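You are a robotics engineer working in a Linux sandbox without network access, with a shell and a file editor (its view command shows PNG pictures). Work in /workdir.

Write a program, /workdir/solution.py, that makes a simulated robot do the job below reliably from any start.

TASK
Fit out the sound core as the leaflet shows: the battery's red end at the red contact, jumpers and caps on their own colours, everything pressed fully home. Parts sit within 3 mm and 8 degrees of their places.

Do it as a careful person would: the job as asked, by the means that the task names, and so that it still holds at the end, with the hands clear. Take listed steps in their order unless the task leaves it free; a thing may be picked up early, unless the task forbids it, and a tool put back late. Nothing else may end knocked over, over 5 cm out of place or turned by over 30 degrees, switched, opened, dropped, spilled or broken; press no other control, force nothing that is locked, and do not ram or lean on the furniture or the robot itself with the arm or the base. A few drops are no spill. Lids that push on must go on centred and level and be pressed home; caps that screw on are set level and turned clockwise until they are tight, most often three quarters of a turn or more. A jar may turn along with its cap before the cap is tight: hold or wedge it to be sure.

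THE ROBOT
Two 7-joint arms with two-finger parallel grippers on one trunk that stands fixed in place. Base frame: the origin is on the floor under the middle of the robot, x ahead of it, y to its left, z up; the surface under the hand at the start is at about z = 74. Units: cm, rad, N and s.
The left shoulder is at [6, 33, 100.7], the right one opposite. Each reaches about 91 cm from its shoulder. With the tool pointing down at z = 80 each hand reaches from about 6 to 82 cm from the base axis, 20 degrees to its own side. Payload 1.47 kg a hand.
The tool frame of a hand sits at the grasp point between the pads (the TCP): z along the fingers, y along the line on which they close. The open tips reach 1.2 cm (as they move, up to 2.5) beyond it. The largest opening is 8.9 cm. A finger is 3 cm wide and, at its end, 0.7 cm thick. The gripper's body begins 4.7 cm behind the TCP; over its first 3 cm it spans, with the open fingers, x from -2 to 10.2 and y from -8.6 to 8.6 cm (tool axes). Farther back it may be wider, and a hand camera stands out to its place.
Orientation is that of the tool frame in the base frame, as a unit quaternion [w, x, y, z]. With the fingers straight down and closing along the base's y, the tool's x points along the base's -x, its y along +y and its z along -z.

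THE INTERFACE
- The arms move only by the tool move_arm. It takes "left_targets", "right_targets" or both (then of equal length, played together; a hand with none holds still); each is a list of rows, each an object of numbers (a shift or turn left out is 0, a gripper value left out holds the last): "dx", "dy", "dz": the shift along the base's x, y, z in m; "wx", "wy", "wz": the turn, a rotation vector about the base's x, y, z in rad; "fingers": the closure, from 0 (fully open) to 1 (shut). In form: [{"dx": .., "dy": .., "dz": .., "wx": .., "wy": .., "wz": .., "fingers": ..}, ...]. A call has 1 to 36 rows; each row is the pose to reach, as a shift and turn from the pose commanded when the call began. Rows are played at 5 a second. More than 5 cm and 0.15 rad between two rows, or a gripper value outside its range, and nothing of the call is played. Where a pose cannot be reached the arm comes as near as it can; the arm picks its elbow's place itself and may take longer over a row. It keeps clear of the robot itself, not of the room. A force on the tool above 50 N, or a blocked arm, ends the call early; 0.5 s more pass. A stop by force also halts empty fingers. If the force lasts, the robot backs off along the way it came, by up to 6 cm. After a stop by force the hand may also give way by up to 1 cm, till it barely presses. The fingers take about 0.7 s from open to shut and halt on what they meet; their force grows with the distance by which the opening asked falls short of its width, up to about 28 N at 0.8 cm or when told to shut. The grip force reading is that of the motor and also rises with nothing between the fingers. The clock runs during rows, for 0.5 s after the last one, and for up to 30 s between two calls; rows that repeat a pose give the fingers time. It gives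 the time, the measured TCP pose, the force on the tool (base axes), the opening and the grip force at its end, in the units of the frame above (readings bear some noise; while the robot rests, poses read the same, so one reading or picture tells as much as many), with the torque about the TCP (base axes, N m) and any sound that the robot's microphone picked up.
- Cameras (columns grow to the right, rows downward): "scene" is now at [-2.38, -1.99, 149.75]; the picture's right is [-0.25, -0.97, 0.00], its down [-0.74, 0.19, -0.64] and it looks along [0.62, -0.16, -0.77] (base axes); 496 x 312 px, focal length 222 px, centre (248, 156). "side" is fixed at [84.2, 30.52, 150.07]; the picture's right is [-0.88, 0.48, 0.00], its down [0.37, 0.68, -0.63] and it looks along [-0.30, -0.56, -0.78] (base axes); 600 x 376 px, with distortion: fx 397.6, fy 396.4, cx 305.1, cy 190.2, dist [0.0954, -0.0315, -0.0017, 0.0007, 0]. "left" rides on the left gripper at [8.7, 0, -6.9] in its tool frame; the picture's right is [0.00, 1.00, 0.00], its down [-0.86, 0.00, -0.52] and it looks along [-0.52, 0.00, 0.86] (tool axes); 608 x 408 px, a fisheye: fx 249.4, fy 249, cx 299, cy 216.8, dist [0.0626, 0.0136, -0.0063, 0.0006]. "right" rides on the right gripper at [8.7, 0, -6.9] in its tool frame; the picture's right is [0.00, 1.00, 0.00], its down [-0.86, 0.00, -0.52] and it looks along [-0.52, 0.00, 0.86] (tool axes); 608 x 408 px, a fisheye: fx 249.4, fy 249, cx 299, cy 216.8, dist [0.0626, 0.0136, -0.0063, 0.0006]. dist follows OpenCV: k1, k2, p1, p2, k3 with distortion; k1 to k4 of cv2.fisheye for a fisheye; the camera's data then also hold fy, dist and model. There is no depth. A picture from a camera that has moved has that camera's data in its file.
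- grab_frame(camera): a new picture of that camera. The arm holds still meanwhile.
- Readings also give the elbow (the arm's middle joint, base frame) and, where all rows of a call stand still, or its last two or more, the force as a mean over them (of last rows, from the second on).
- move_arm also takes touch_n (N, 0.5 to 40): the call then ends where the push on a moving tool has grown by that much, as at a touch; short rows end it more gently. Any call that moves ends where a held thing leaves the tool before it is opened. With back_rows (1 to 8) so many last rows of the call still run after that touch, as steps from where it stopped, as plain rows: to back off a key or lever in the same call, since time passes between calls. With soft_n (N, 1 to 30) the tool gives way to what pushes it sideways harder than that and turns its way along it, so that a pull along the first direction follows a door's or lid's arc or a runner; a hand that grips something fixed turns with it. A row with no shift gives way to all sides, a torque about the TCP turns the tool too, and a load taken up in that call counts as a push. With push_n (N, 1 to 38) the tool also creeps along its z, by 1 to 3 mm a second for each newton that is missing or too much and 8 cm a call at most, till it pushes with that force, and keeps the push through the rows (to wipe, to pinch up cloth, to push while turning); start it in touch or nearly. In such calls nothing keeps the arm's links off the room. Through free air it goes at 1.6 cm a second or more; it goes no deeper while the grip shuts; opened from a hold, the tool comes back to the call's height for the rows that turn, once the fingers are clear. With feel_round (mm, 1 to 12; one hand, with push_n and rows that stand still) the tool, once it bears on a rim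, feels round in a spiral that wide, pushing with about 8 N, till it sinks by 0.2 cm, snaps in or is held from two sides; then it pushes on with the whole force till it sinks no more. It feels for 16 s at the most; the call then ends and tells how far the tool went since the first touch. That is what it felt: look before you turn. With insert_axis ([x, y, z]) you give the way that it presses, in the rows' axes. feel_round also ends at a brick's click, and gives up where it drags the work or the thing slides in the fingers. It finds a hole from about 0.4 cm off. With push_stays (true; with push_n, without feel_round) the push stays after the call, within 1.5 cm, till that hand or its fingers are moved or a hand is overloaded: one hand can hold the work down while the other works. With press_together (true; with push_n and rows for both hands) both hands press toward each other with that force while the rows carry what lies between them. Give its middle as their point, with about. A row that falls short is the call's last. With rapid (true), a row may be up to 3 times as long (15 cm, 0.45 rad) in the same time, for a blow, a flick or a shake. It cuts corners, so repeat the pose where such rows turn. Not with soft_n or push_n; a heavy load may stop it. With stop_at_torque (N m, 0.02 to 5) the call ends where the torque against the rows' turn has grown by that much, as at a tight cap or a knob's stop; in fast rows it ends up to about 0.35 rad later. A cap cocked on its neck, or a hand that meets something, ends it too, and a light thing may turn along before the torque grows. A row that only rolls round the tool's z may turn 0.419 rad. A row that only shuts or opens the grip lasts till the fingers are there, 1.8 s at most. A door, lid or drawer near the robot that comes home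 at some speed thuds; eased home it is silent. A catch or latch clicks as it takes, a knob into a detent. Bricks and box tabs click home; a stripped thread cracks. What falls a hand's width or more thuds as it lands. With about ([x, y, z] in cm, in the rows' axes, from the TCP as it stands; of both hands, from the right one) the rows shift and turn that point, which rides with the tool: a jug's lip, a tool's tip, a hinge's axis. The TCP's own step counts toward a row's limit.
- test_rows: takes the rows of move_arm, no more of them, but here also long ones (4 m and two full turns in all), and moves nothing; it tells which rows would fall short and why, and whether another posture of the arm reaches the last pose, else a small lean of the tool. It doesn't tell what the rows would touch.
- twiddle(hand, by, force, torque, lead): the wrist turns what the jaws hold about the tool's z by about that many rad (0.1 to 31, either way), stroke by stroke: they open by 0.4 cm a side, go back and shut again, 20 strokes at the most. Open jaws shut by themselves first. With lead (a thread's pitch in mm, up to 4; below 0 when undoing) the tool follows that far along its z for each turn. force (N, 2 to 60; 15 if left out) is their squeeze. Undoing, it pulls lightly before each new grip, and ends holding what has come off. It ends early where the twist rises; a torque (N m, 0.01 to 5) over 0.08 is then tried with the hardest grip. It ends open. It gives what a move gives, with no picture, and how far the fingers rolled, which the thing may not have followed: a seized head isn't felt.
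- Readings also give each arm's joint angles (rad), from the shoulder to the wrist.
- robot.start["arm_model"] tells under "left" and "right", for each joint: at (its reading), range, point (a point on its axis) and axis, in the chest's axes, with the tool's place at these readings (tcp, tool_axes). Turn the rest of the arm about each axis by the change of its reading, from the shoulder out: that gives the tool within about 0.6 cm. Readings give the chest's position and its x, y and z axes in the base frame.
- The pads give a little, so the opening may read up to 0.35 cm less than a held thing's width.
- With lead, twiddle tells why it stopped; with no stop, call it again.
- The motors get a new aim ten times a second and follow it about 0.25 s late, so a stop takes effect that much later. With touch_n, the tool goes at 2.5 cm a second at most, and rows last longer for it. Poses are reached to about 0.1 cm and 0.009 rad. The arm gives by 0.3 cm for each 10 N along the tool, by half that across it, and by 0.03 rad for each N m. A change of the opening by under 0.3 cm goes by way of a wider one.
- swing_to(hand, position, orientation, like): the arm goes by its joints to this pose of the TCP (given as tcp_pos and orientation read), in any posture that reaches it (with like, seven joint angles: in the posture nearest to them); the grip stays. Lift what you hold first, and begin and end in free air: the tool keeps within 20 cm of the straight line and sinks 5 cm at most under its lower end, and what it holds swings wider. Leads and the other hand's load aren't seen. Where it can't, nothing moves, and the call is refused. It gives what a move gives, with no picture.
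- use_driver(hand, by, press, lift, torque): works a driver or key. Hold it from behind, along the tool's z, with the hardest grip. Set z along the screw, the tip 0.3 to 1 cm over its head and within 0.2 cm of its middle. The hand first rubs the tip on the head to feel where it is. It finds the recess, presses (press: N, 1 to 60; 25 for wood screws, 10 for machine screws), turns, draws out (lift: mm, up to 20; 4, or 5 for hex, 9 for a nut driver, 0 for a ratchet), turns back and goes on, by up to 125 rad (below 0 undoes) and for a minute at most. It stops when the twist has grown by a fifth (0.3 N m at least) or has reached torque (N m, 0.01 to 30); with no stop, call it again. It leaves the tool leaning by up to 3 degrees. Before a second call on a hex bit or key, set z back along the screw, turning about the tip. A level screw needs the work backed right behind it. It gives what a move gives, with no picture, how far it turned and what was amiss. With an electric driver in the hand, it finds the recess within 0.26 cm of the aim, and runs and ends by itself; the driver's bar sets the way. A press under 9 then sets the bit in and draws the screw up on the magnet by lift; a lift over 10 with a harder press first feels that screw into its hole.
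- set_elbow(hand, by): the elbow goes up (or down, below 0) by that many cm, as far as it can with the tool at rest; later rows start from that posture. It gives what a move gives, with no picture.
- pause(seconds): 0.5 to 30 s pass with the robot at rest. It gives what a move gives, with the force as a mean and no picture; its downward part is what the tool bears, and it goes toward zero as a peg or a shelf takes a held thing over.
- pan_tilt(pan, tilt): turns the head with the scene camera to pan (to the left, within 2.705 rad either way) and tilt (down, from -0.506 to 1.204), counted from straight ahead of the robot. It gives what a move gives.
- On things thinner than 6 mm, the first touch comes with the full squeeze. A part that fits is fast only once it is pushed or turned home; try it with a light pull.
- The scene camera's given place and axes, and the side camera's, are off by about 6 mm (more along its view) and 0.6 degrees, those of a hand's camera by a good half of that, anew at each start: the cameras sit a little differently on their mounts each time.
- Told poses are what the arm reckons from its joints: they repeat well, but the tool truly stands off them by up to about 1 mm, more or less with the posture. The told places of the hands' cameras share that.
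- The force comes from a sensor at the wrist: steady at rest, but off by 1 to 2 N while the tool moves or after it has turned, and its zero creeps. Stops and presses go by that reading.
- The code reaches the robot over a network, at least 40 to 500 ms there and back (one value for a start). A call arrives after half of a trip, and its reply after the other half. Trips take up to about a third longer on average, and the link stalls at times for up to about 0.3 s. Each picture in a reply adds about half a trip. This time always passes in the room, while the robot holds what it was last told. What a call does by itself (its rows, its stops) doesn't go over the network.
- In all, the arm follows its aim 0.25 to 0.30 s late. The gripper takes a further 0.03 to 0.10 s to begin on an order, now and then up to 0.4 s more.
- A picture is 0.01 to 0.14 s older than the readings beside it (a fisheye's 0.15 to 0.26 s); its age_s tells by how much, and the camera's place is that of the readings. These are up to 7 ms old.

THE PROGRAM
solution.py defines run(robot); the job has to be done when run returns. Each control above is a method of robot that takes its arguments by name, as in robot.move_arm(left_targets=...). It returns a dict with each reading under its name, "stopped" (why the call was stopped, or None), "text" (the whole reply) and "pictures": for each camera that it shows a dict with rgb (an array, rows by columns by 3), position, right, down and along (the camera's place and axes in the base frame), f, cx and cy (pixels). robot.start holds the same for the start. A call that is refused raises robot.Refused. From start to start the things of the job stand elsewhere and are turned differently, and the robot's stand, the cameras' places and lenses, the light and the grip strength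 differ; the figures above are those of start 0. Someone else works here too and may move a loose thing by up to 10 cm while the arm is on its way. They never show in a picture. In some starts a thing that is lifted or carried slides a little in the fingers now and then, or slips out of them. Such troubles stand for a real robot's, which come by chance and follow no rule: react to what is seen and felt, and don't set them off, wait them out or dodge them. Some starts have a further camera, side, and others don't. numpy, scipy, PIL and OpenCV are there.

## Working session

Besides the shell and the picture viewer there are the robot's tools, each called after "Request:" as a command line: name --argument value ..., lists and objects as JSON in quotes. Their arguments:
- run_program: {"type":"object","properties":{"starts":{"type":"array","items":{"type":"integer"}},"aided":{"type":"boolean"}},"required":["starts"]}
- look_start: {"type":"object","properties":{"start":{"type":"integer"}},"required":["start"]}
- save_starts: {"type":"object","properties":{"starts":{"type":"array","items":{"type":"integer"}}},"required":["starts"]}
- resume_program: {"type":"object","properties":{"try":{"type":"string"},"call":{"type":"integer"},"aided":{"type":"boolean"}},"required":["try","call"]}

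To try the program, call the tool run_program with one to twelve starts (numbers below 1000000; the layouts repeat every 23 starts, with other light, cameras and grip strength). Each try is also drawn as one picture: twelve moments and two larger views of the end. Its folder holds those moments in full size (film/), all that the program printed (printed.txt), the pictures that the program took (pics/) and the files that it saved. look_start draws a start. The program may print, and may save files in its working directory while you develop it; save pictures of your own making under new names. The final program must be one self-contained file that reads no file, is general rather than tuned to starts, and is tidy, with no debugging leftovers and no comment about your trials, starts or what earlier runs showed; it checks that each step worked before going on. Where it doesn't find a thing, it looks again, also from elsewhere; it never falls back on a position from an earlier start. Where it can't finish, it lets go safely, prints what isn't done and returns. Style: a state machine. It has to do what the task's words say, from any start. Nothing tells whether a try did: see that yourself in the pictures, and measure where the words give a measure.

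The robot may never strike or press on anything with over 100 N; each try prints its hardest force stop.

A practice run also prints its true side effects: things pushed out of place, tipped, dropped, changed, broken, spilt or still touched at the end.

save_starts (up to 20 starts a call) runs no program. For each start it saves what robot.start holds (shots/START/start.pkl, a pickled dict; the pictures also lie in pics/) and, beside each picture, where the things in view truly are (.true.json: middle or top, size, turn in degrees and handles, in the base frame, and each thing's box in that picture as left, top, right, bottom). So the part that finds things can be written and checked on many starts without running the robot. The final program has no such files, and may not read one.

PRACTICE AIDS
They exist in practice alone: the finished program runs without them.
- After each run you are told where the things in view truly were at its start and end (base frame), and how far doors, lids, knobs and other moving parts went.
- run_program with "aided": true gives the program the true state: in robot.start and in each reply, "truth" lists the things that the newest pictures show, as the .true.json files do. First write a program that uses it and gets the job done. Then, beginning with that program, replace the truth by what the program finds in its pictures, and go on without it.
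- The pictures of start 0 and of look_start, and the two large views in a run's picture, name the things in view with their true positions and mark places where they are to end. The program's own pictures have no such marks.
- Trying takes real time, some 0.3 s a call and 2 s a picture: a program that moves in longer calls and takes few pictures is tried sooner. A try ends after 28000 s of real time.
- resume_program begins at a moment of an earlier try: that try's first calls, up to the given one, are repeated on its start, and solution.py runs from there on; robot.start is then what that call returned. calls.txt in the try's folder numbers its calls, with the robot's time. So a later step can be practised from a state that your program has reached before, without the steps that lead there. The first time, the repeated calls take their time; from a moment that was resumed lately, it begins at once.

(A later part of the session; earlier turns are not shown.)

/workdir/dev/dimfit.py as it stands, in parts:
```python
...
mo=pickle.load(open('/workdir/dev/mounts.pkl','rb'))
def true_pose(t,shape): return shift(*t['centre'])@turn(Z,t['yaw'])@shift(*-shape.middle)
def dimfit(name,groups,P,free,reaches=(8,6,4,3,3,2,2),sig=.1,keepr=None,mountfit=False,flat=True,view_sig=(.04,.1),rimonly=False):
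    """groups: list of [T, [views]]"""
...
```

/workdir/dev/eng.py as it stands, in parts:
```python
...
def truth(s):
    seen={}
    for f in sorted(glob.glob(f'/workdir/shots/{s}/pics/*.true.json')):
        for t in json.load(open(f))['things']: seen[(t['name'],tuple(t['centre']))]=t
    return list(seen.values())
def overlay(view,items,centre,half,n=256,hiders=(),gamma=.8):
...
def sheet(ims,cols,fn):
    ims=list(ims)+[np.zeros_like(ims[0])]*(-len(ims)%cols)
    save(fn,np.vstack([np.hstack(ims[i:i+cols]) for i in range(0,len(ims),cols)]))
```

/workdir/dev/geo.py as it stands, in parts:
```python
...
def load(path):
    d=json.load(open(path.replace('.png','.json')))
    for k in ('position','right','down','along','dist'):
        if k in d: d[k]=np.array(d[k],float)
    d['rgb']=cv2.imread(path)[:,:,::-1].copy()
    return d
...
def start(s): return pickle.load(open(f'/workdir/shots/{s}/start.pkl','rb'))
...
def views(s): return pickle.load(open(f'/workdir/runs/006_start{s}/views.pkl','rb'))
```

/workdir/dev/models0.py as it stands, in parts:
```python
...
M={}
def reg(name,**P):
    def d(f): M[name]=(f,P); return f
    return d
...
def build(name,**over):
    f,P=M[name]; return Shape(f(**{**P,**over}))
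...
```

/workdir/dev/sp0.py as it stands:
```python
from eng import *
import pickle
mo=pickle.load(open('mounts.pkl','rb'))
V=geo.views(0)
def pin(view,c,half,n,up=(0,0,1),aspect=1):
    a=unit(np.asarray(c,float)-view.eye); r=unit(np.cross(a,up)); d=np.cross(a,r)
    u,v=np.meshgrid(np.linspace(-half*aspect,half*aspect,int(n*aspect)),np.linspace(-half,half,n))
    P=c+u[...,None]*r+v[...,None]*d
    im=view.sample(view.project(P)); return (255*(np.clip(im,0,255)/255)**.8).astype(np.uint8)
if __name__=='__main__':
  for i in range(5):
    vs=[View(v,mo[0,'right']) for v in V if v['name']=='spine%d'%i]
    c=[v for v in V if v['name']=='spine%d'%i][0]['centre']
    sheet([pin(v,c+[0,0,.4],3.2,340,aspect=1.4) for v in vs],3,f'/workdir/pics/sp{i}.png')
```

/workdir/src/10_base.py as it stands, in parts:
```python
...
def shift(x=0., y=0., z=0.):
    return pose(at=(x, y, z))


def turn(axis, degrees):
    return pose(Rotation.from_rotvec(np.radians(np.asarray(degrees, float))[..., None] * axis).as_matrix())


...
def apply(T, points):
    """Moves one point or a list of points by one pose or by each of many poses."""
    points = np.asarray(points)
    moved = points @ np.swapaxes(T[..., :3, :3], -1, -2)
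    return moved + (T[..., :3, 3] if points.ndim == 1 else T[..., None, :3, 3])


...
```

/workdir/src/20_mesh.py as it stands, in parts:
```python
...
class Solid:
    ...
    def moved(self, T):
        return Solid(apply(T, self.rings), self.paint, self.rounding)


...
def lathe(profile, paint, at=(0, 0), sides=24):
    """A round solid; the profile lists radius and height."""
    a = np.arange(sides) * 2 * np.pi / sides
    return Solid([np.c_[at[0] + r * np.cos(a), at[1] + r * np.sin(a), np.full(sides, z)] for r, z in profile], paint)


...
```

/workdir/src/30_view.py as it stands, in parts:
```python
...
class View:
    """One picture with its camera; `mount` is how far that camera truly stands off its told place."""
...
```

View /workdir/pics/a.png

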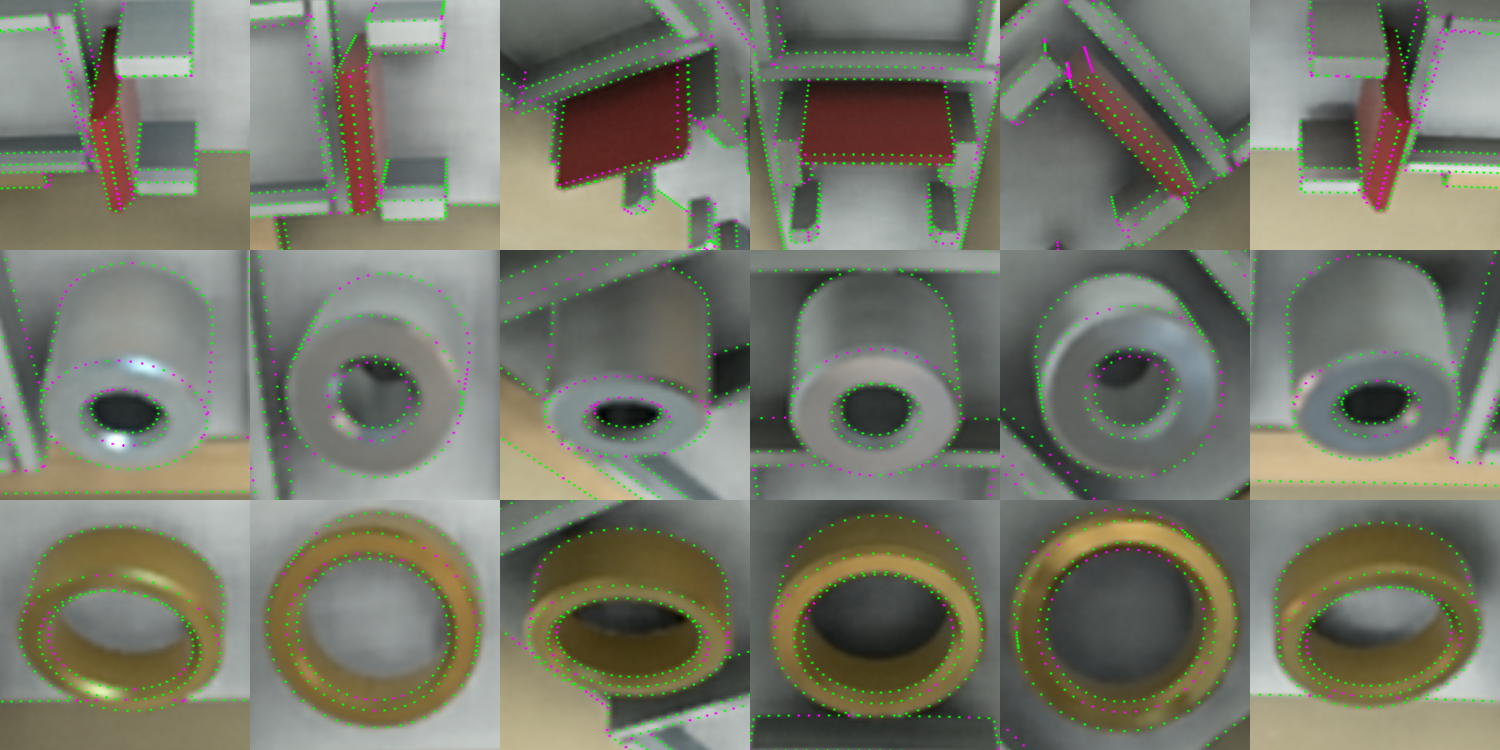

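```bash
cd /workdir/dev; cat > pf.py <<'E'
from dimfit import *
P1,T,mount=pickle.load(open('spine2.pkl','rb'))
mo[0,'right']=mo[0,'right']@mount
def groups(name,starts,init=None):
    G=[]
    for s in starts:
        V=[v for v in geo.views(s) if v['name']==name]
        for c in {tuple(v['centre']) for v in V}:
            t=[t for t in truth(s) if np.allclose(t['centre'],c)][0]
            vs=[View(v,mo.get((s,v['hand']),np.eye(4))) for v in V if tuple(v['centre'])==c]
            sh=build(name)
            if t['tilt']: continue
            G.append([true_pose(t,sh) if init is None else true_pose(t,sh)@init,vs])
    return G
if __name__=='__main__':
  out={};ims=[]
  for name,starts,fixed,init in (('speaker',[2],(),None),('lens block',[0],(),None),('copper light module',[0],(),None),('purple crystal',[0],(),turn(Z,30)),('crystal cage',[0],(),None),('green battery',[0],(),None)):
    G=groups(name,starts,init); P=M[name][1]
    P,sh,res,_=dimfit(name,G,P,[k for k in P if k not in fixed],reaches=(6,4,3,3,2,2),view_sig=(.05,.1))
    out[name]=P; ims+=[overlay(v,[(sh,T)],apply(T,sh.middle),sh.radius*1.05,250) for v,T in res][:6]
  sheet(ims,6,'/workdir/pics/a.png'); pickle.dump(out,open('pf1.pkl','wb'))
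E
python pf.py
```

```text
speaker agree 0.69 L=1.197 W=2.631 rd=0.224 r=1.141 r2=0.422
 view corr rms [0.02  0.033 0.017 0.    0.    0.   ] mount [-0.  0.  0. -0. -0. -0.]
lens block agree 0.65 L=1.105 W=2.551 rd=0.171 r=1.079
 view corr rms [0.031 0.011 0.017 0.    0.    0.   ] mount [ 0.  0.  0. -0.  0.  0.]
copper light module agree 0.59 L=2.045 W=2.345 t=0.335 c=1.600? r=0.512
 view corr rms [0.031 0.023 0.02  0.    0.    0.   ] mount [ 0.  0.  0. -0.  0.  0.]
purple crystal agree 0.69 r=0.694 h=1.784 H=2.562?
 view corr rms [0.042 0.017 0.02  0.    0.    0.   ] mount [ 0.  0.  0. -0. -0.  0.]
crystal cage agree 0.69 r=1.401 ri=1.038 h1=0.656 h2=2.730 H=3.850 c=0.201 bw=0.400 b0=1.114 b1=1.358
 view corr rms [0.016 0.02  0.022 0.    0.    0.   ] mount [-0. -0. -0.  0.  0.  0.]
green battery agree 0.72 L=6.469 r=0.900 red=1.261 r2=0.351?
 view corr rms [0.025 0.038 0.041 0.    0.    0.   ] mount [-0.  0.  0.  0. -0. -0.]
```

View /workdir/pics/a.png

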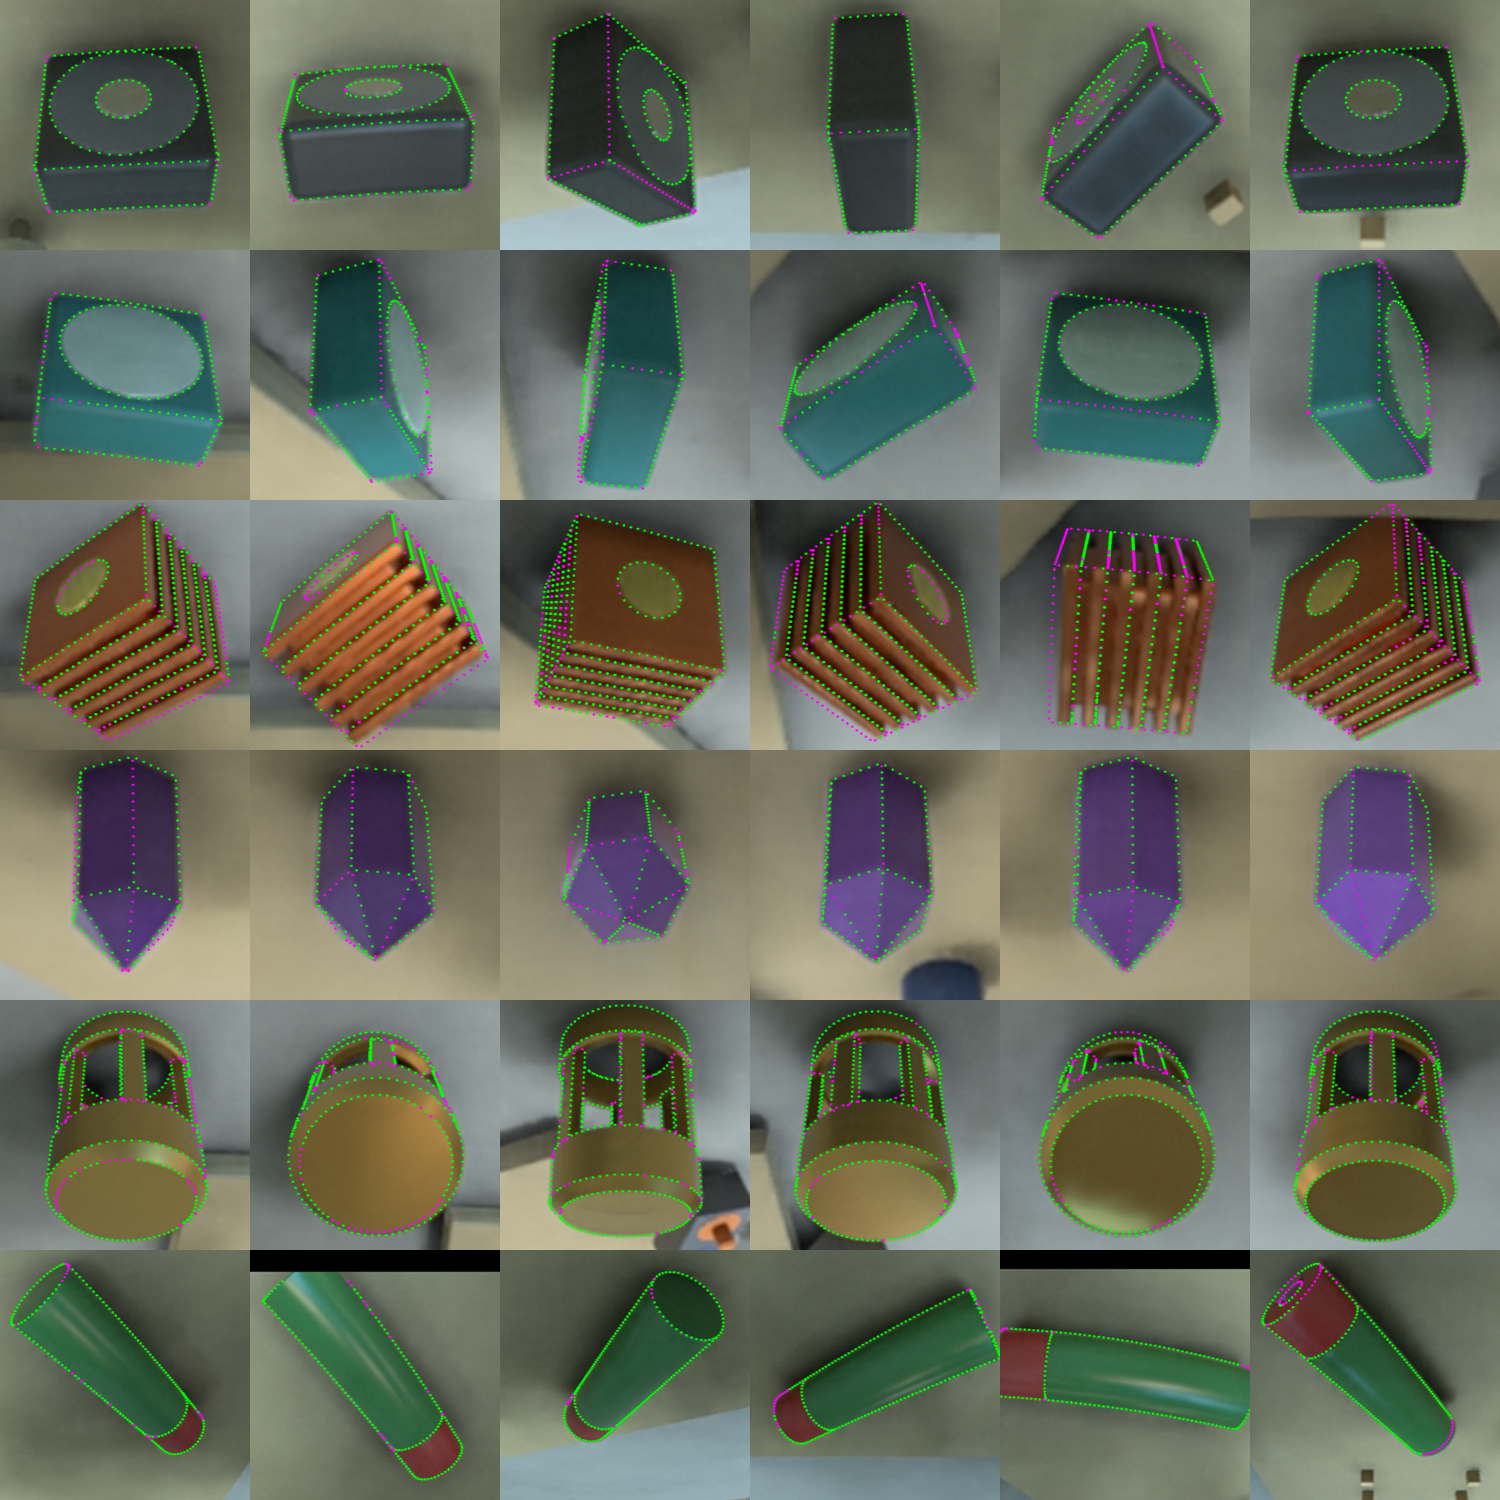

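```bash
cd /workdir/dev; cat >> models0.py <<'E'
@reg('copper light module',L=2.0,W=2.4,rd=0.1,r=0.5)
def _(L,W,rd,r): return [box(L,W,0,W,'copper',rounding=rd)]+[lathe([(r+.02,L/2),(r,L/2),(0,L/2)],['copper','yellow']).moved(shift(z=W/2)@turn(Y,s)) for s in(90,-90)]
E
cat > pf2.py <<'E'
from pf import *
out={};ims=[]
for name,starts,fixed,init in (('battery clip',[0],(),None),('sound card',[0],(),None),('red jumper',[0],(),None),('cutoff pin',[0,2],(),None),('switch block',[9],(),None),('orange button cap',[0],(),None),('copper light module',[0],(),None)):
    G=groups(name,starts,init); P=M[name][1]
    P,sh,res,_=dimfit(name,G,P,[k for k in P if k not in fixed],reaches=(6,4,3,3,2,2),view_sig=(.05,.1),sig=.2)
    out[name]=P; ims+=[overlay(v,[(sh,T)],apply(T,sh.middle),sh.radius*1.05,250) for v,T in res][-6:]
sheet(ims[:36],6,'/workdir/pics/a.png'); pickle.dump(out,open('pf2.pkl','wb'))
E
python pf2.py
```

```text
battery clip agree 0.7 L=0.989 W=2.700 H=2.121? t=0.402 tt=0.339
 view corr rms [0.02  0.012 0.012 0.    0.    0.   ] mount [-0. -0. -0.  0. -0. -0.]
sound card agree 0.75 L=4.756 W=2.359 h0=0.996 h1=1.222 H=1.834 xs=1.395 a=0.999 b=1.390 wall=0.340 lead=0.137 cl=1.010 cw=1.185
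 view corr rms [0.026 0.019 0.014 0.    0.    0.   ] mount [ 0.  0.  0. -0.  0.  0.]
red jumper agree 0.71 L=1.190 W=1.586 H=1.910? h=0.690? a=0.973? b=1.359? rd=0.075?
 view corr rms [0.018 0.022 0.015 0.    0.    0.   ] mount [-0.  0.  0. -0. -0. -0.]
cutoff pin agree 0.64 r=0.712 h=0.897? H=2.116? rs=0.259 c=0.104
 view corr rms [0.023 0.027 0.014 0.    0.    0.   ] mount [-0.  0.  0. -0. -0. -0.]
switch block agree 0.68 L=4.018 W=2.215 h=1.560 H=2.325 xs=1.101 r=0.761 rs=0.291 rd=0.173
 view corr rms [0.015 0.027 0.012 0.    0.    0.   ] mount [ 0. -0.  0. -0.  0.  0.]
orange button cap agree 0.8 r=0.752 H=1.145 c=0.151 rh=0.320? lead=0.100?
 view corr rms [0.029 0.02  0.007 0.    0.    0.   ] mount [ 0. -0. -0.  0.  0.  0.]
copper light module agree 0.69 L=2.006 W=2.383 rd=0.080? r=0.521
 view corr rms [0.009 0.021 0.008 0.    0.    0.   ] mount [ 0.  0.  0. -0.  0.  0.]
```

View /workdir/pics/a.png

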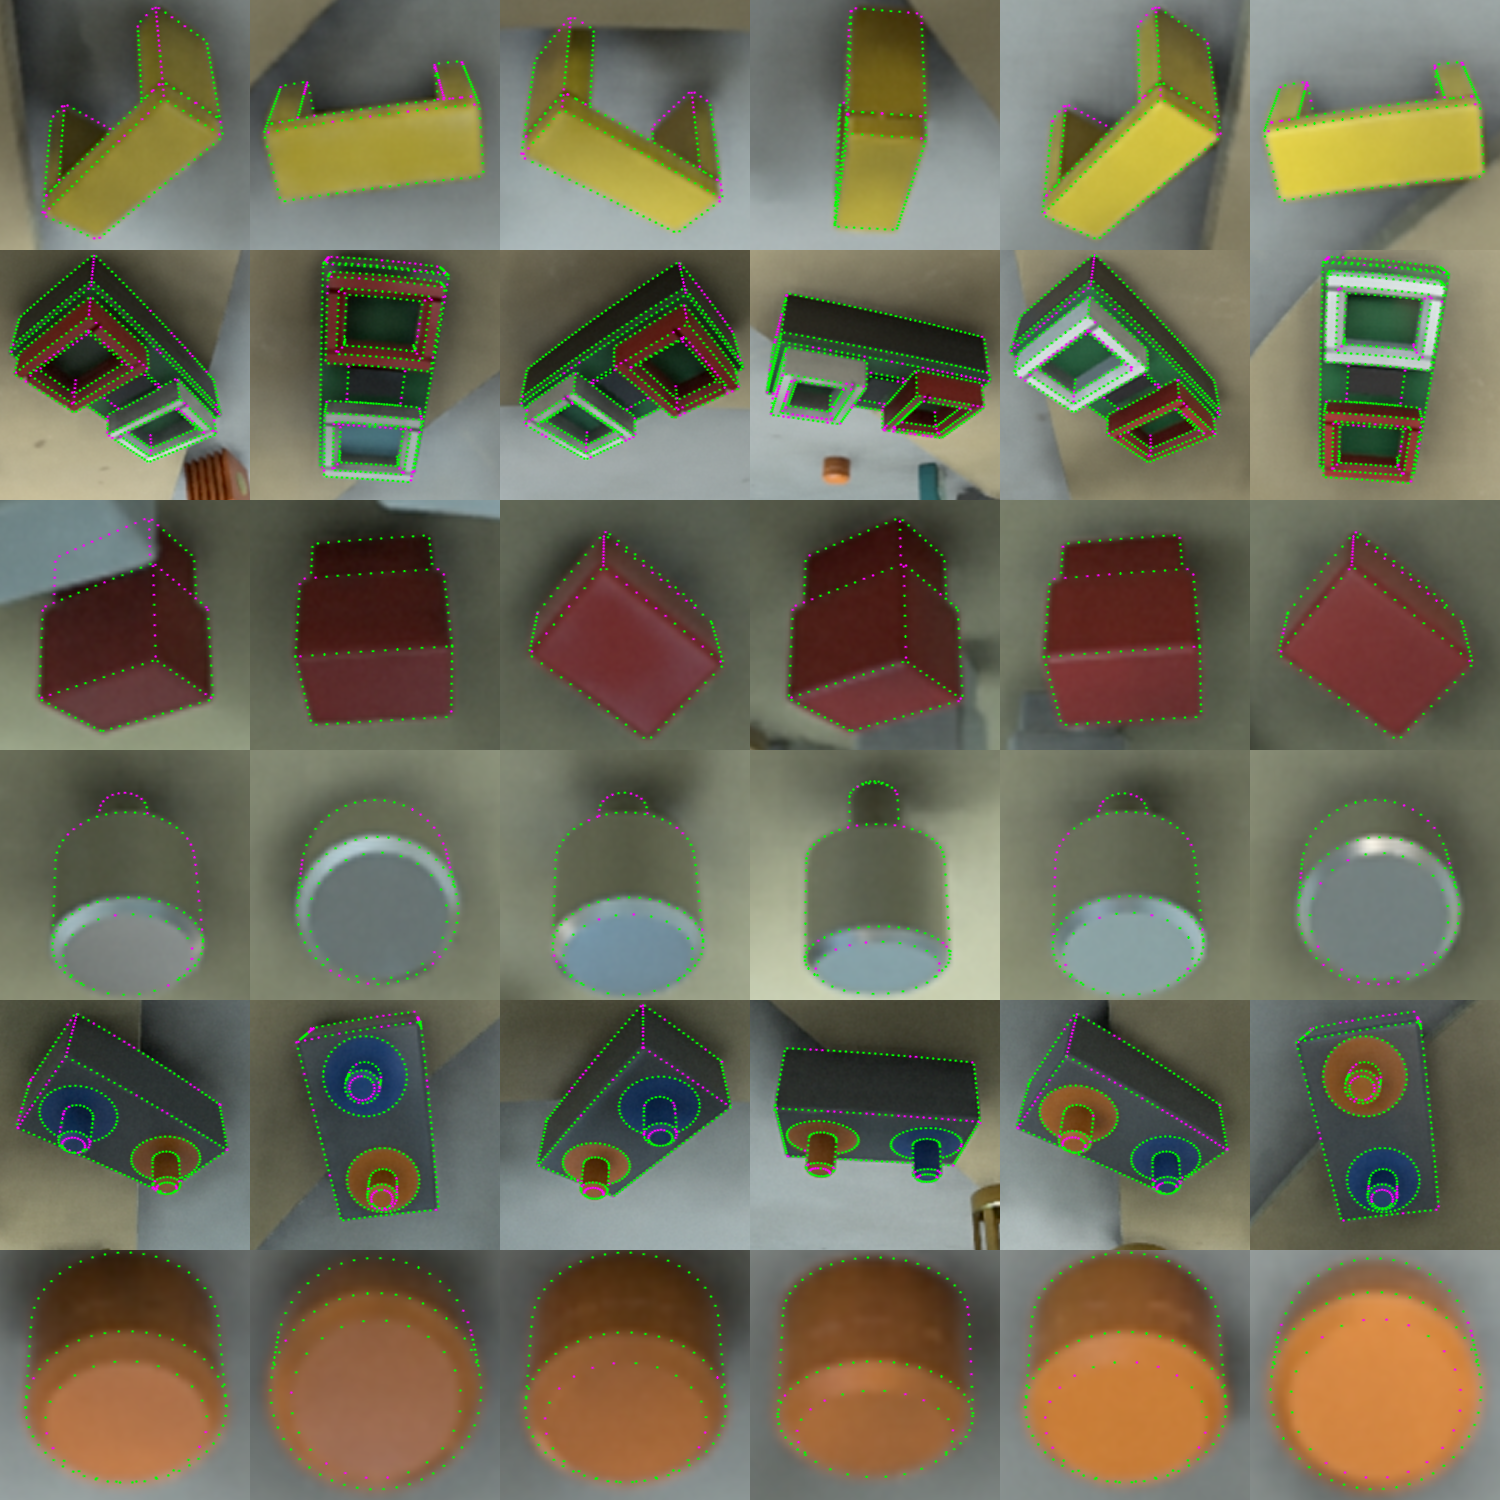

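```bash
cd /workdir/dev; cat > pf3.py <<'E'
from sp0 import *
ims=[]
for s,name,half in ((0,'battery clip',2),(8,'blue button cap',1.3),(19,'cutoff pin',1.7),(16,'crystal cage',2.6),(9,'sound card',3)):
    vs=[v for v in geo.views(s) if v['name']==name and (s or v['hand']=='left')]
    ims+=[pin(View(v,mo.get((s,v['hand']),np.eye(4))),v['centre'],half,250) for v in (vs[:3]+vs[-3:])]
sheet(ims,6,'/workdir/pics/a.png')
E
python pf3.py
```

```text
(no output)
```

View /workdir/pics/a.png

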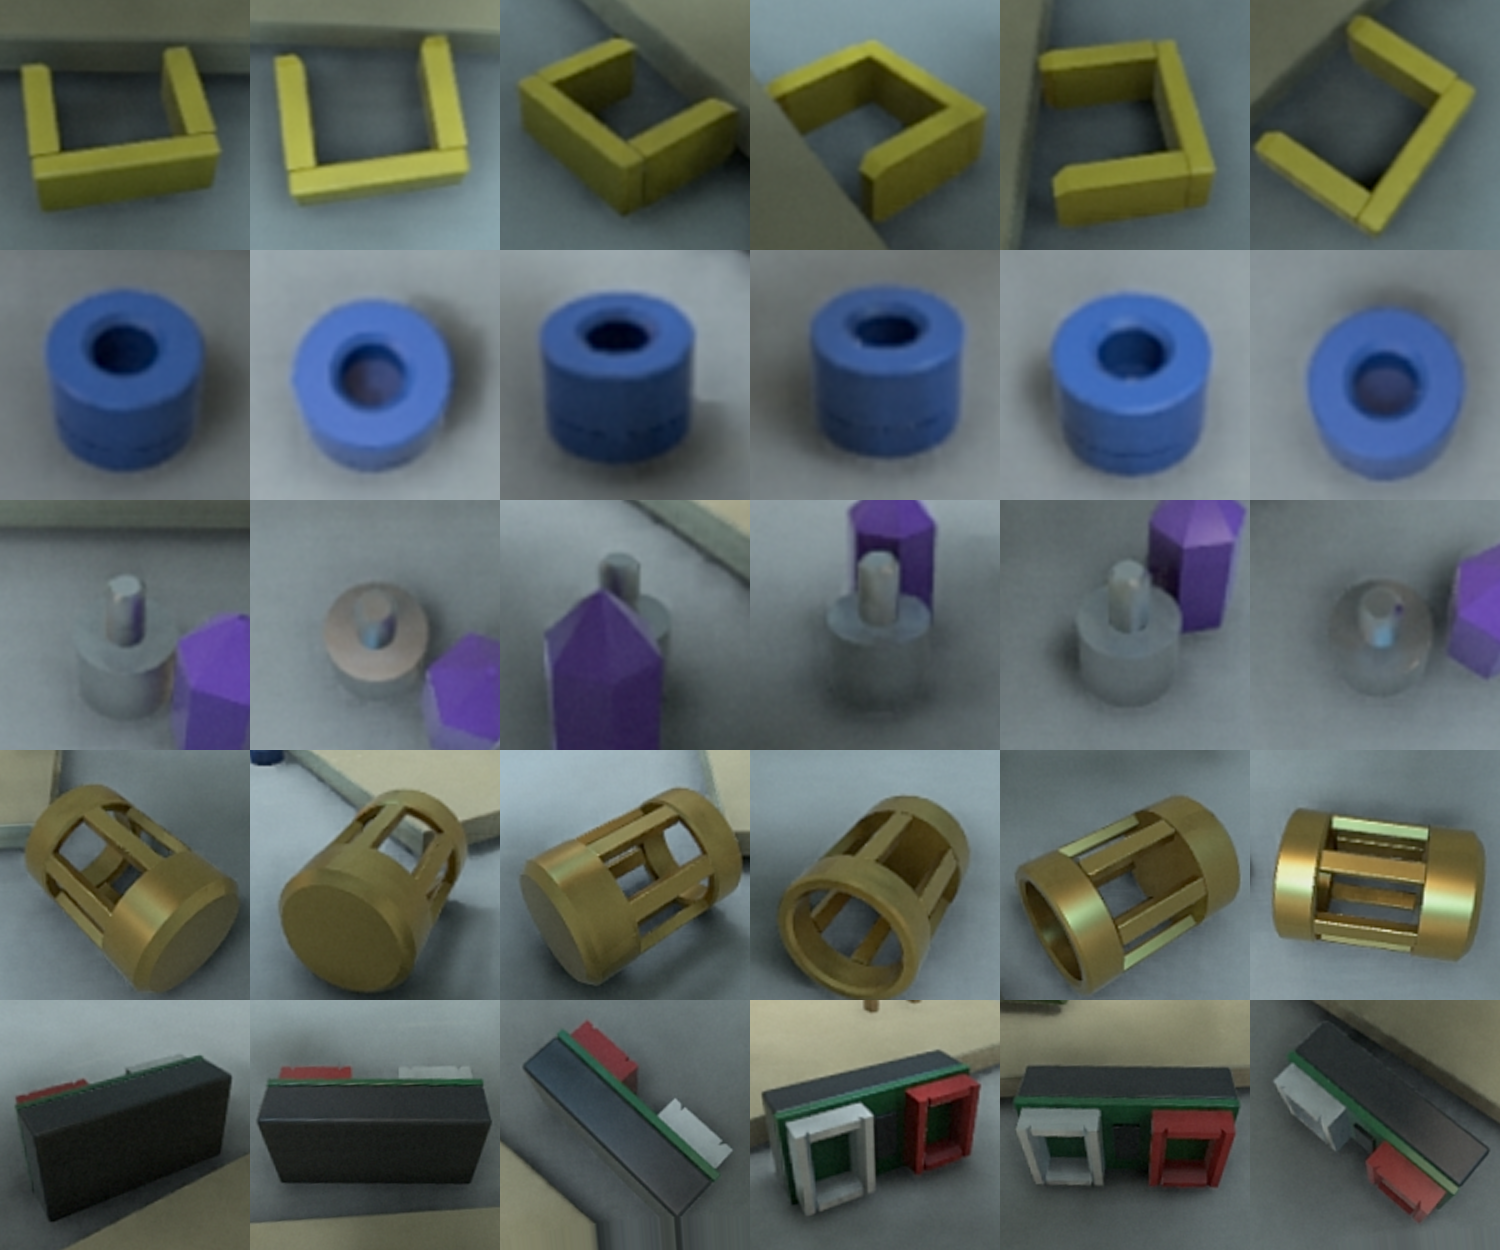

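```bash
cd /workdir; cat tab.py | head -30; python tab.py | head -60
```

```text
import json,glob,sys,collections
D=collections.defaultdict(list)
for s in range(23):
    seen={}
    for f in sorted(glob.glob(f'shots/{s}/pics/*.true.json')):
        for t in json.load(open(f))['things']:
            seen[(t['name'],tuple(t['centre']))]=t
    for (n,c),t in seen.items(): D[n].append((s,t))
for n in D:
    print('##',n)
    for s,t in D[n]: print(s,t['centre'],t['size'],t['yaw'],t['tilt'],t['foot_top_z'],{k:v for k,v in t.items() if k not in('name','centre','size','yaw','tilt','foot_top_z','box')} or '')
## speaker
0 [75.2, -5.6, 75.3] [1.2, 2.6, 2.6] 176.0 0 [74.0, 76.6] 
1 [62.0, 26.3, 75.3] [1.2, 2.6, 2.6] -175.0 90 [74.0, 76.6] 
2 [57.0, 23.3, 76.4] [1.2, 2.6, 2.6] 4.0 0 [75.1, 77.7] 
3 [50.2, 43.3, 76.4] [1.2, 2.6, 2.6] 34.0 0 [75.1, 77.7] 
4 [52.4, 5.7, 76.4] [1.2, 2.6, 2.6] -72.0 0 [75.1, 77.7] 
5 [69.6, 12.4, 76.4] [1.2, 2.6, 2.6] 158.0 0 [75.1, 77.7] 
6 [52.3, 2.0, 76.4] [1.2, 2.6, 2.6] 76.0 0 [75.1, 77.7] 
7 [65.9, 27.6, 75.3] [1.2, 2.6, 2.6] 104.0 0 [74.0, 76.6] 
8 [65.6, 24.1, 75.3] [1.2, 2.6, 2.6] 100.0 0 [74.0, 76.6] 
9 [44.4, 24.6, 75.3] [1.2, 2.6, 2.6] 51.0 0 [74.0, 76.6] 
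10 [65.3, 32.0, 76.4] [1.2, 2.6, 2.6] -136.0 0 [75.1, 77.7] 
11 [71.9, -3.8, 76.4] [1.2, 2.6, 2.6] -98.0 0 [75.1, 77.7] 
12 [51.0, 1.0, 76.4] [1.2, 2.6, 2.6] -163.0 0 [75.1, 77.7] 
13 [75.0, -0.6, 74.6] [1.2, 2.6, 2.6] 91.0 90 [74.0, 75.2] 
14 [50.7, 19.9, 76.4] [1.2, 2.6, 2.6] -109.0 0 [75.1, 77.7] 
15 [55.5, -2.6, 76.4] [1.2, 2.6, 2.6] -29.0 0 [75.1, 77.7] 
16 [45.7, 29.2, 75.3] [1.2, 2.6, 2.6] 85.0 0 [74.0, 76.6] 
17 [49.2, -2.1, 76.4] [1.2, 2.6, 2.6] 124.0 0 [75.1, 77.7] 
18 [75.3, -15.6, 76.4] [1.2, 2.6, 2.6] 108.0 0 [75.1, 77.7] 
19 [63.5, 18.7, 75.3] [1.2, 2.6, 2.6] -128.0 0 [74.0, 76.6] 
20 [65.1, 18.9, 76.4] [1.2, 2.6, 2.6] -153.0 0 [75.1, 77.7] 
21 [58.0, 27.0, 76.4] [1.2, 2.6, 2.6] -5.0 0 [75.1, 77.7] 
22 [70.3, -0.9, 76.4] [1.2, 2.6, 2.6] 94.0 0 [75.1, 77.7] 
## lens block
0 [46.7, -36.6, 75.3] [1.1, 2.6, 2.6] 171.0 0 [74.0, 76.6] 
1 [53.0, -27.1, 76.4] [1.1, 2.6, 2.6] -141.0 0 [75.1, 77.7] 
2 [66.5, -40.4, 75.3] [1.1, 2.6, 2.6] 82.0 0 [74.0, 76.6] 
3 [45.7, -14.8, 75.3] [1.1, 2.6, 2.6] -19.0 0 [74.0, 76.6] 
4 [66.9, -37.7, 75.3] [1.1, 2.6, 2.6] -172.0 0 [74.0, 76.6] 
5 [50.9, -30.6, 75.3] [1.1, 2.6, 2.6] 54.0 0 [74.0, 76.6] 
6 [49.6, -27.5, 76.4] [1.1, 2.6, 2.6] -92.0 0 [75.1, 77.7] 
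7 [54.3, -48.5, 75.3] [1.1, 2.6, 2.6] -168.0 0 [74.0, 76.6] 
8 [55.4, -34.1, 76.4] [1.1, 2.6, 2.6] 91.0 0 [75.1, 77.7] 
9 [46.1, -38.1, 75.3] [1.1, 2.6, 2.6] 82.0 90 [74.0, 76.6] 
10 [62.6, -18.4, 76.4] [1.1, 2.6, 2.6] -134.0 0 [75.1, 77.7] 
11 [71.3, -42.5, 76.4] [1.1, 2.6, 2.6] 2.0 0 [75.1, 77.7] 
12 [55.8, 3.0, 76.4] [1.1, 2.6, 2.6] 58.0 0 [75.1, 77.7] 
13 [48.9, -41.3, 76.4] [1.1, 2.6, 2.6] -27.0 0 [75.1, 77.7] 
14 [54.8, -21.8, 76.4] [1.1, 2.6, 2.6] 53.0 0 [75.1, 77.7] 
15 [61.2, -10.1, 76.4] [1.1, 2.6, 2.6] 149.0 0 [75.1, 77.7] 
16 [75.0, -34.1, 74.5] [1.1, 2.6, 2.6] 114.0 90 [74.0, 75.1] 
17 [56.9, -40.2, 76.4] [1.1, 2.6, 2.6] -178.0 0 [75.1, 77.7] 
18 [76.4, -36.9, 76.4] [1.1, 2.6, 2.6] 38.0 0 [75.1, 77.7] 
19 [75.4, -24.8, 75.3] [1.1, 2.6, 2.6] 95.0 0 [74.0, 76.6] 
20 [52.2, -6.5, 76.4] [1.1, 2.6, 2.6] -122.0 0 [75.1, 77.7] 
21 [54.0, -24.8, 76.4] [1.1, 2.6, 2.6] 52.0 0 [75.1, 77.7] 
22 [69.8, -36.5, 76.4] [1.1, 2.6, 2.6] 102.0 0 [75.1, 77.7] 
## copper light module
0 [46.9, -14.6, 75.2] [2.0, 2.4, 2.4] 40.0 0 [74.0, 76.4] 
1 [67.2, -47.0, 75.2] [2.0, 2.4, 2.4] 149.0 0 [74.0, 76.4] 
2 [65.6, -4.6, 76.3] [2.0, 2.4, 2.4] -141.0 0 [75.1, 77.5] 
3 [46.5, -0.5, 75.0] [2.0, 2.4, 2.4] 170.0 90 [74.0, 76.0] 
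4 [50.1, -27.9, 76.3] [2.0, 2.4, 2.4] -104.0 0 [75.1, 77.5] 
5 [49.0, -43.5, 75.2] [2.0, 2.4, 2.4] -100.0 0 [74.0, 76.4] 
6 [71.3, -53.7, 75.2] [2.0, 2.4, 2.4] 98.0 0 [74.0, 76.4] 
7 [60.6, -46.7, 75.2] [2.0, 2.4, 2.4] -175.0 90 [74.0, 76.4] 
8 [72.1, -22.7, 76.3] [2.0, 2.4, 2.4] -170.0 0 [75.1, 77.5] 
9 [75.3, -9.2, 75.2] [2.0, 2.4, 2.4] 108.0 0 [74.0, 76.4] 
10 [54.1, 8.0, 76.3] [2.0, 2.4, 2.4] 151.0 0 [75.1, 77.5] 
```

```bash
cd /workdir/dev; cat > m0.py <<'E'
from eng import *
ims=[]
for s in range(23):
    st=geo.start(s); p=st['pictures']
    ims.append(cv2.resize(p['scene']['rgb'],(372,234),interpolation=cv2.INTER_AREA))
sheet(ims,4,'/workdir/pics/a.png')
for s in range(23):
    st=geo.start(s); sp=[t for t in truth(s) if t['name']=='core spine'][0]
    print(s,sp['centre'][:2],st['left_tcp_pos'],st['right_tcp_pos'],st['left_orientation'],np.round(st['left_joint angles'],1),np.round(st['right_joint angles'],1))
E
python m0.py; grep swing ../runs/006_start2/printed.txt | head -8
```

```text
0 [60.8, -15.2] [51.97, 9.33, 100.0] [40.68, -34.57, 103.55] [0.0, 0.0, 1.0, 0.0] [ 0.1  0.2  0.4  1.8 -0.1  1.2 -2.6] [-1.1 -0.7  0.8  2.2  0.5  1.4  2.6]
1 [60.8, -10.2] [45.17, 9.82, 103.97] [46.06, -31.01, 102.45] [-0.001, 0.001, 1.0, 0.0] [ 0.5 -0.1  0.   1.9  0.   1.3 -2.6] [ 1.2 -0.5 -0.9  2.1 -0.4  1.3 -2.7]
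2 [60.8, -5.2] [49.52, 33.15, 99.13] [43.87, -14.98, 100.18] [0.0, 0.0, 1.0, 0.0] [ 1.3 -0.4 -1.2  2.1 -0.4  1.2 -2.8] [ 1.5 -0.3 -0.9  2.1 -0.3  1.2 -2.5]
3 [60.8, 9.8] [41.46, 29.97, 105.38] [44.49, -12.71, 100.73] [0.0, 0.001, 1.0, 0.0] [ 1.  -0.6 -0.7  2.2 -0.3  1.4 -2.7] [ 0.8 -0.1 -0.3  2.1 -0.   1.2 -2.6]
4 [60.8, -0.2] [43.19, 16.62, 104.95] [42.35, -18.68, 106.1] [0.0, 0.001, 1.0, 0.0] [ 0.7 -0.3 -0.2  2.1 -0.1  1.3 -2.7] [ 1.4 -0.5 -0.8  2.1 -0.4  1.4 -2.4]
5 [65.8, -15.2] [42.26, 18.8, 106.53] [42.94, -17.3, 104.73] [0.0, 0.0, 1.0, 0.0] [ 0.7 -0.3 -0.3  2.1 -0.1  1.4 -2.7] [ 1.5 -0.5 -0.9  2.1 -0.4  1.4 -2.4]
6 [60.8, -15.2] [44.88, 11.5, 103.26] [48.64, -29.92, 100.84] [0.001, 0.001, 1.0, 0.0] [ 0.5 -0.1  0.   2.   0.   1.3 -2.6] [ 1.3 -0.4 -1.1  2.1 -0.4  1.3 -2.8]
7 [60.8, -10.2] [40.99, 21.45, 104.79] [43.88, -14.83, 106.98] [0.0, 0.0, 1.0, 0.0] [ 0.7 -0.4 -0.3  2.2 -0.1  1.3 -2.7] [ 1.5 -0.4 -0.9  2.  -0.3  1.4 -2.4]
8 [60.8, -15.2] [43.07, 16.87, 99.72] [57.72, -23.45, 99.06] [0.0, 0.001, 1.0, 0.0] [ 0.7 -0.2 -0.2  2.2 -0.1  1.2 -2.7] [-1.   0.7  1.5  1.7 -0.7  1.4 -2.5]
9 [60.8, -5.2] [53.38, 32.31, 102.96] [45.8, -6.61, 99.72] [0.001, 0.0, 1.0, 0.0] [-1.4  0.5  1.7  1.9 -0.5  1.4 -2.7] [ 0.5  0.   0.1  1.9 -0.   1.2 -2.6]
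10 [60.8, -0.2] [35.53, 16.51, 109.72] [55.57, -23.47, 99.83] [0.001, 0.002, 1.0, 0.0] [ 1.  -0.5 -0.4  2.1 -0.2  1.5 -2.4] [-1.1  0.6  1.6  1.8 -0.6  1.4 -2.5]
11 [60.8, -10.2] [48.26, 21.09, 100.1] [42.01, -19.48, 108.69] [0.0, 0.001, 1.0, 0.0] [ 0.6 -0.1 -0.3  2.1 -0.   1.2 -2.8] [ 1.4 -0.5 -0.8  2.  -0.4  1.5 -2.4]
12 [60.8, -0.2] [41.96, 19.54, 102.98] [43.48, -15.74, 104.1] [0.0, -0.001, 1.0, 0.0] [ 0.7 -0.3 -0.3  2.2 -0.1  1.3 -2.7] [ 1.4 -0.4 -0.9  2.1 -0.3  1.3 -2.5]
13 [60.8, -15.2] [46.11, 18.16, 100.18] [47.82, -21.68, 98.87] [0.0, 0.001, 1.0, 0.0] [ 1.4 -0.3 -0.9  2.1 -0.2  1.2 -2.6] [ 1.3 -0.2 -1.   2.1 -0.2  1.2 -2.7]
left swing [ 25  58 105] err [ 0.   -0.02  0.04] [ 0.11 -0.11  0.  ] None dt 3.5 dq [-0.03 -0.    0.03  0.    0.01 -0.   -0.01]
right swing [ 25 -58 105] err [-0.02  0.04  0.03] [-0.11  0.11 -0.23] None dt 3.9 dq [-0.04 -0.    0.03  0.    0.01 -0.   -0.01]
left swing [66.8 20.8 90.4] err [-0.   -0.02 -0.02] [ 0.06 -0.02 -0.22] None dt 3.1 dq [-0.04  0.    0.04 -0.   -0.03  0.    0.02]
left swing [62.  23.3 90.4] err [-0.08  0.    0.03] [ 0.   -0.02  0.  ] None dt 1.6 dq [-0.09 -0.    0.09 -0.   -0.04  0.01  0.03]
left swing [69.1 20.8 91.4] err [ 0.02 -0.01 -0.02] [-0.25 -0.04  0.07] None dt 1.7 dq [-0.04  0.    0.04 -0.   -0.02  0.    0.01]
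left swing [64.3 23.3 91.4] err [ 0.02 -0.03  0.05] [-0.23 -0.15 -0.04] None dt 1.4 dq [-0.03 -0.    0.03  0.   -0.01 -0.    0.01]
left swing [63.2 23.3 90.1] err [0.03 0.02 0.01] [ 0.16 -0.14  0.06] None dt 2.9 dq [ 0.03  0.   -0.03 -0.    0.01 -0.01 -0.  ]
left swing [58.4 25.8 90.1] err [-0.01  0.01 -0.01] [ 0.16 -0.14  0.06] None dt 1.4 dq [ 0.03  0.   -0.03 -0.    0.   -0.    0.  ]Traceback (most recent call last):
  File "/workdir/dev/m0.py", line 8, in <module>
    st=geo.start(s); sp=[t for t in truth(s) if t['name']=='core spine'][0]
                        ~~~~~~~~~~~~~~~~~~~~~~~~~~~~~~~~~~~~~~~~~~~~~~~~^^^
IndexError: list index out of range
```

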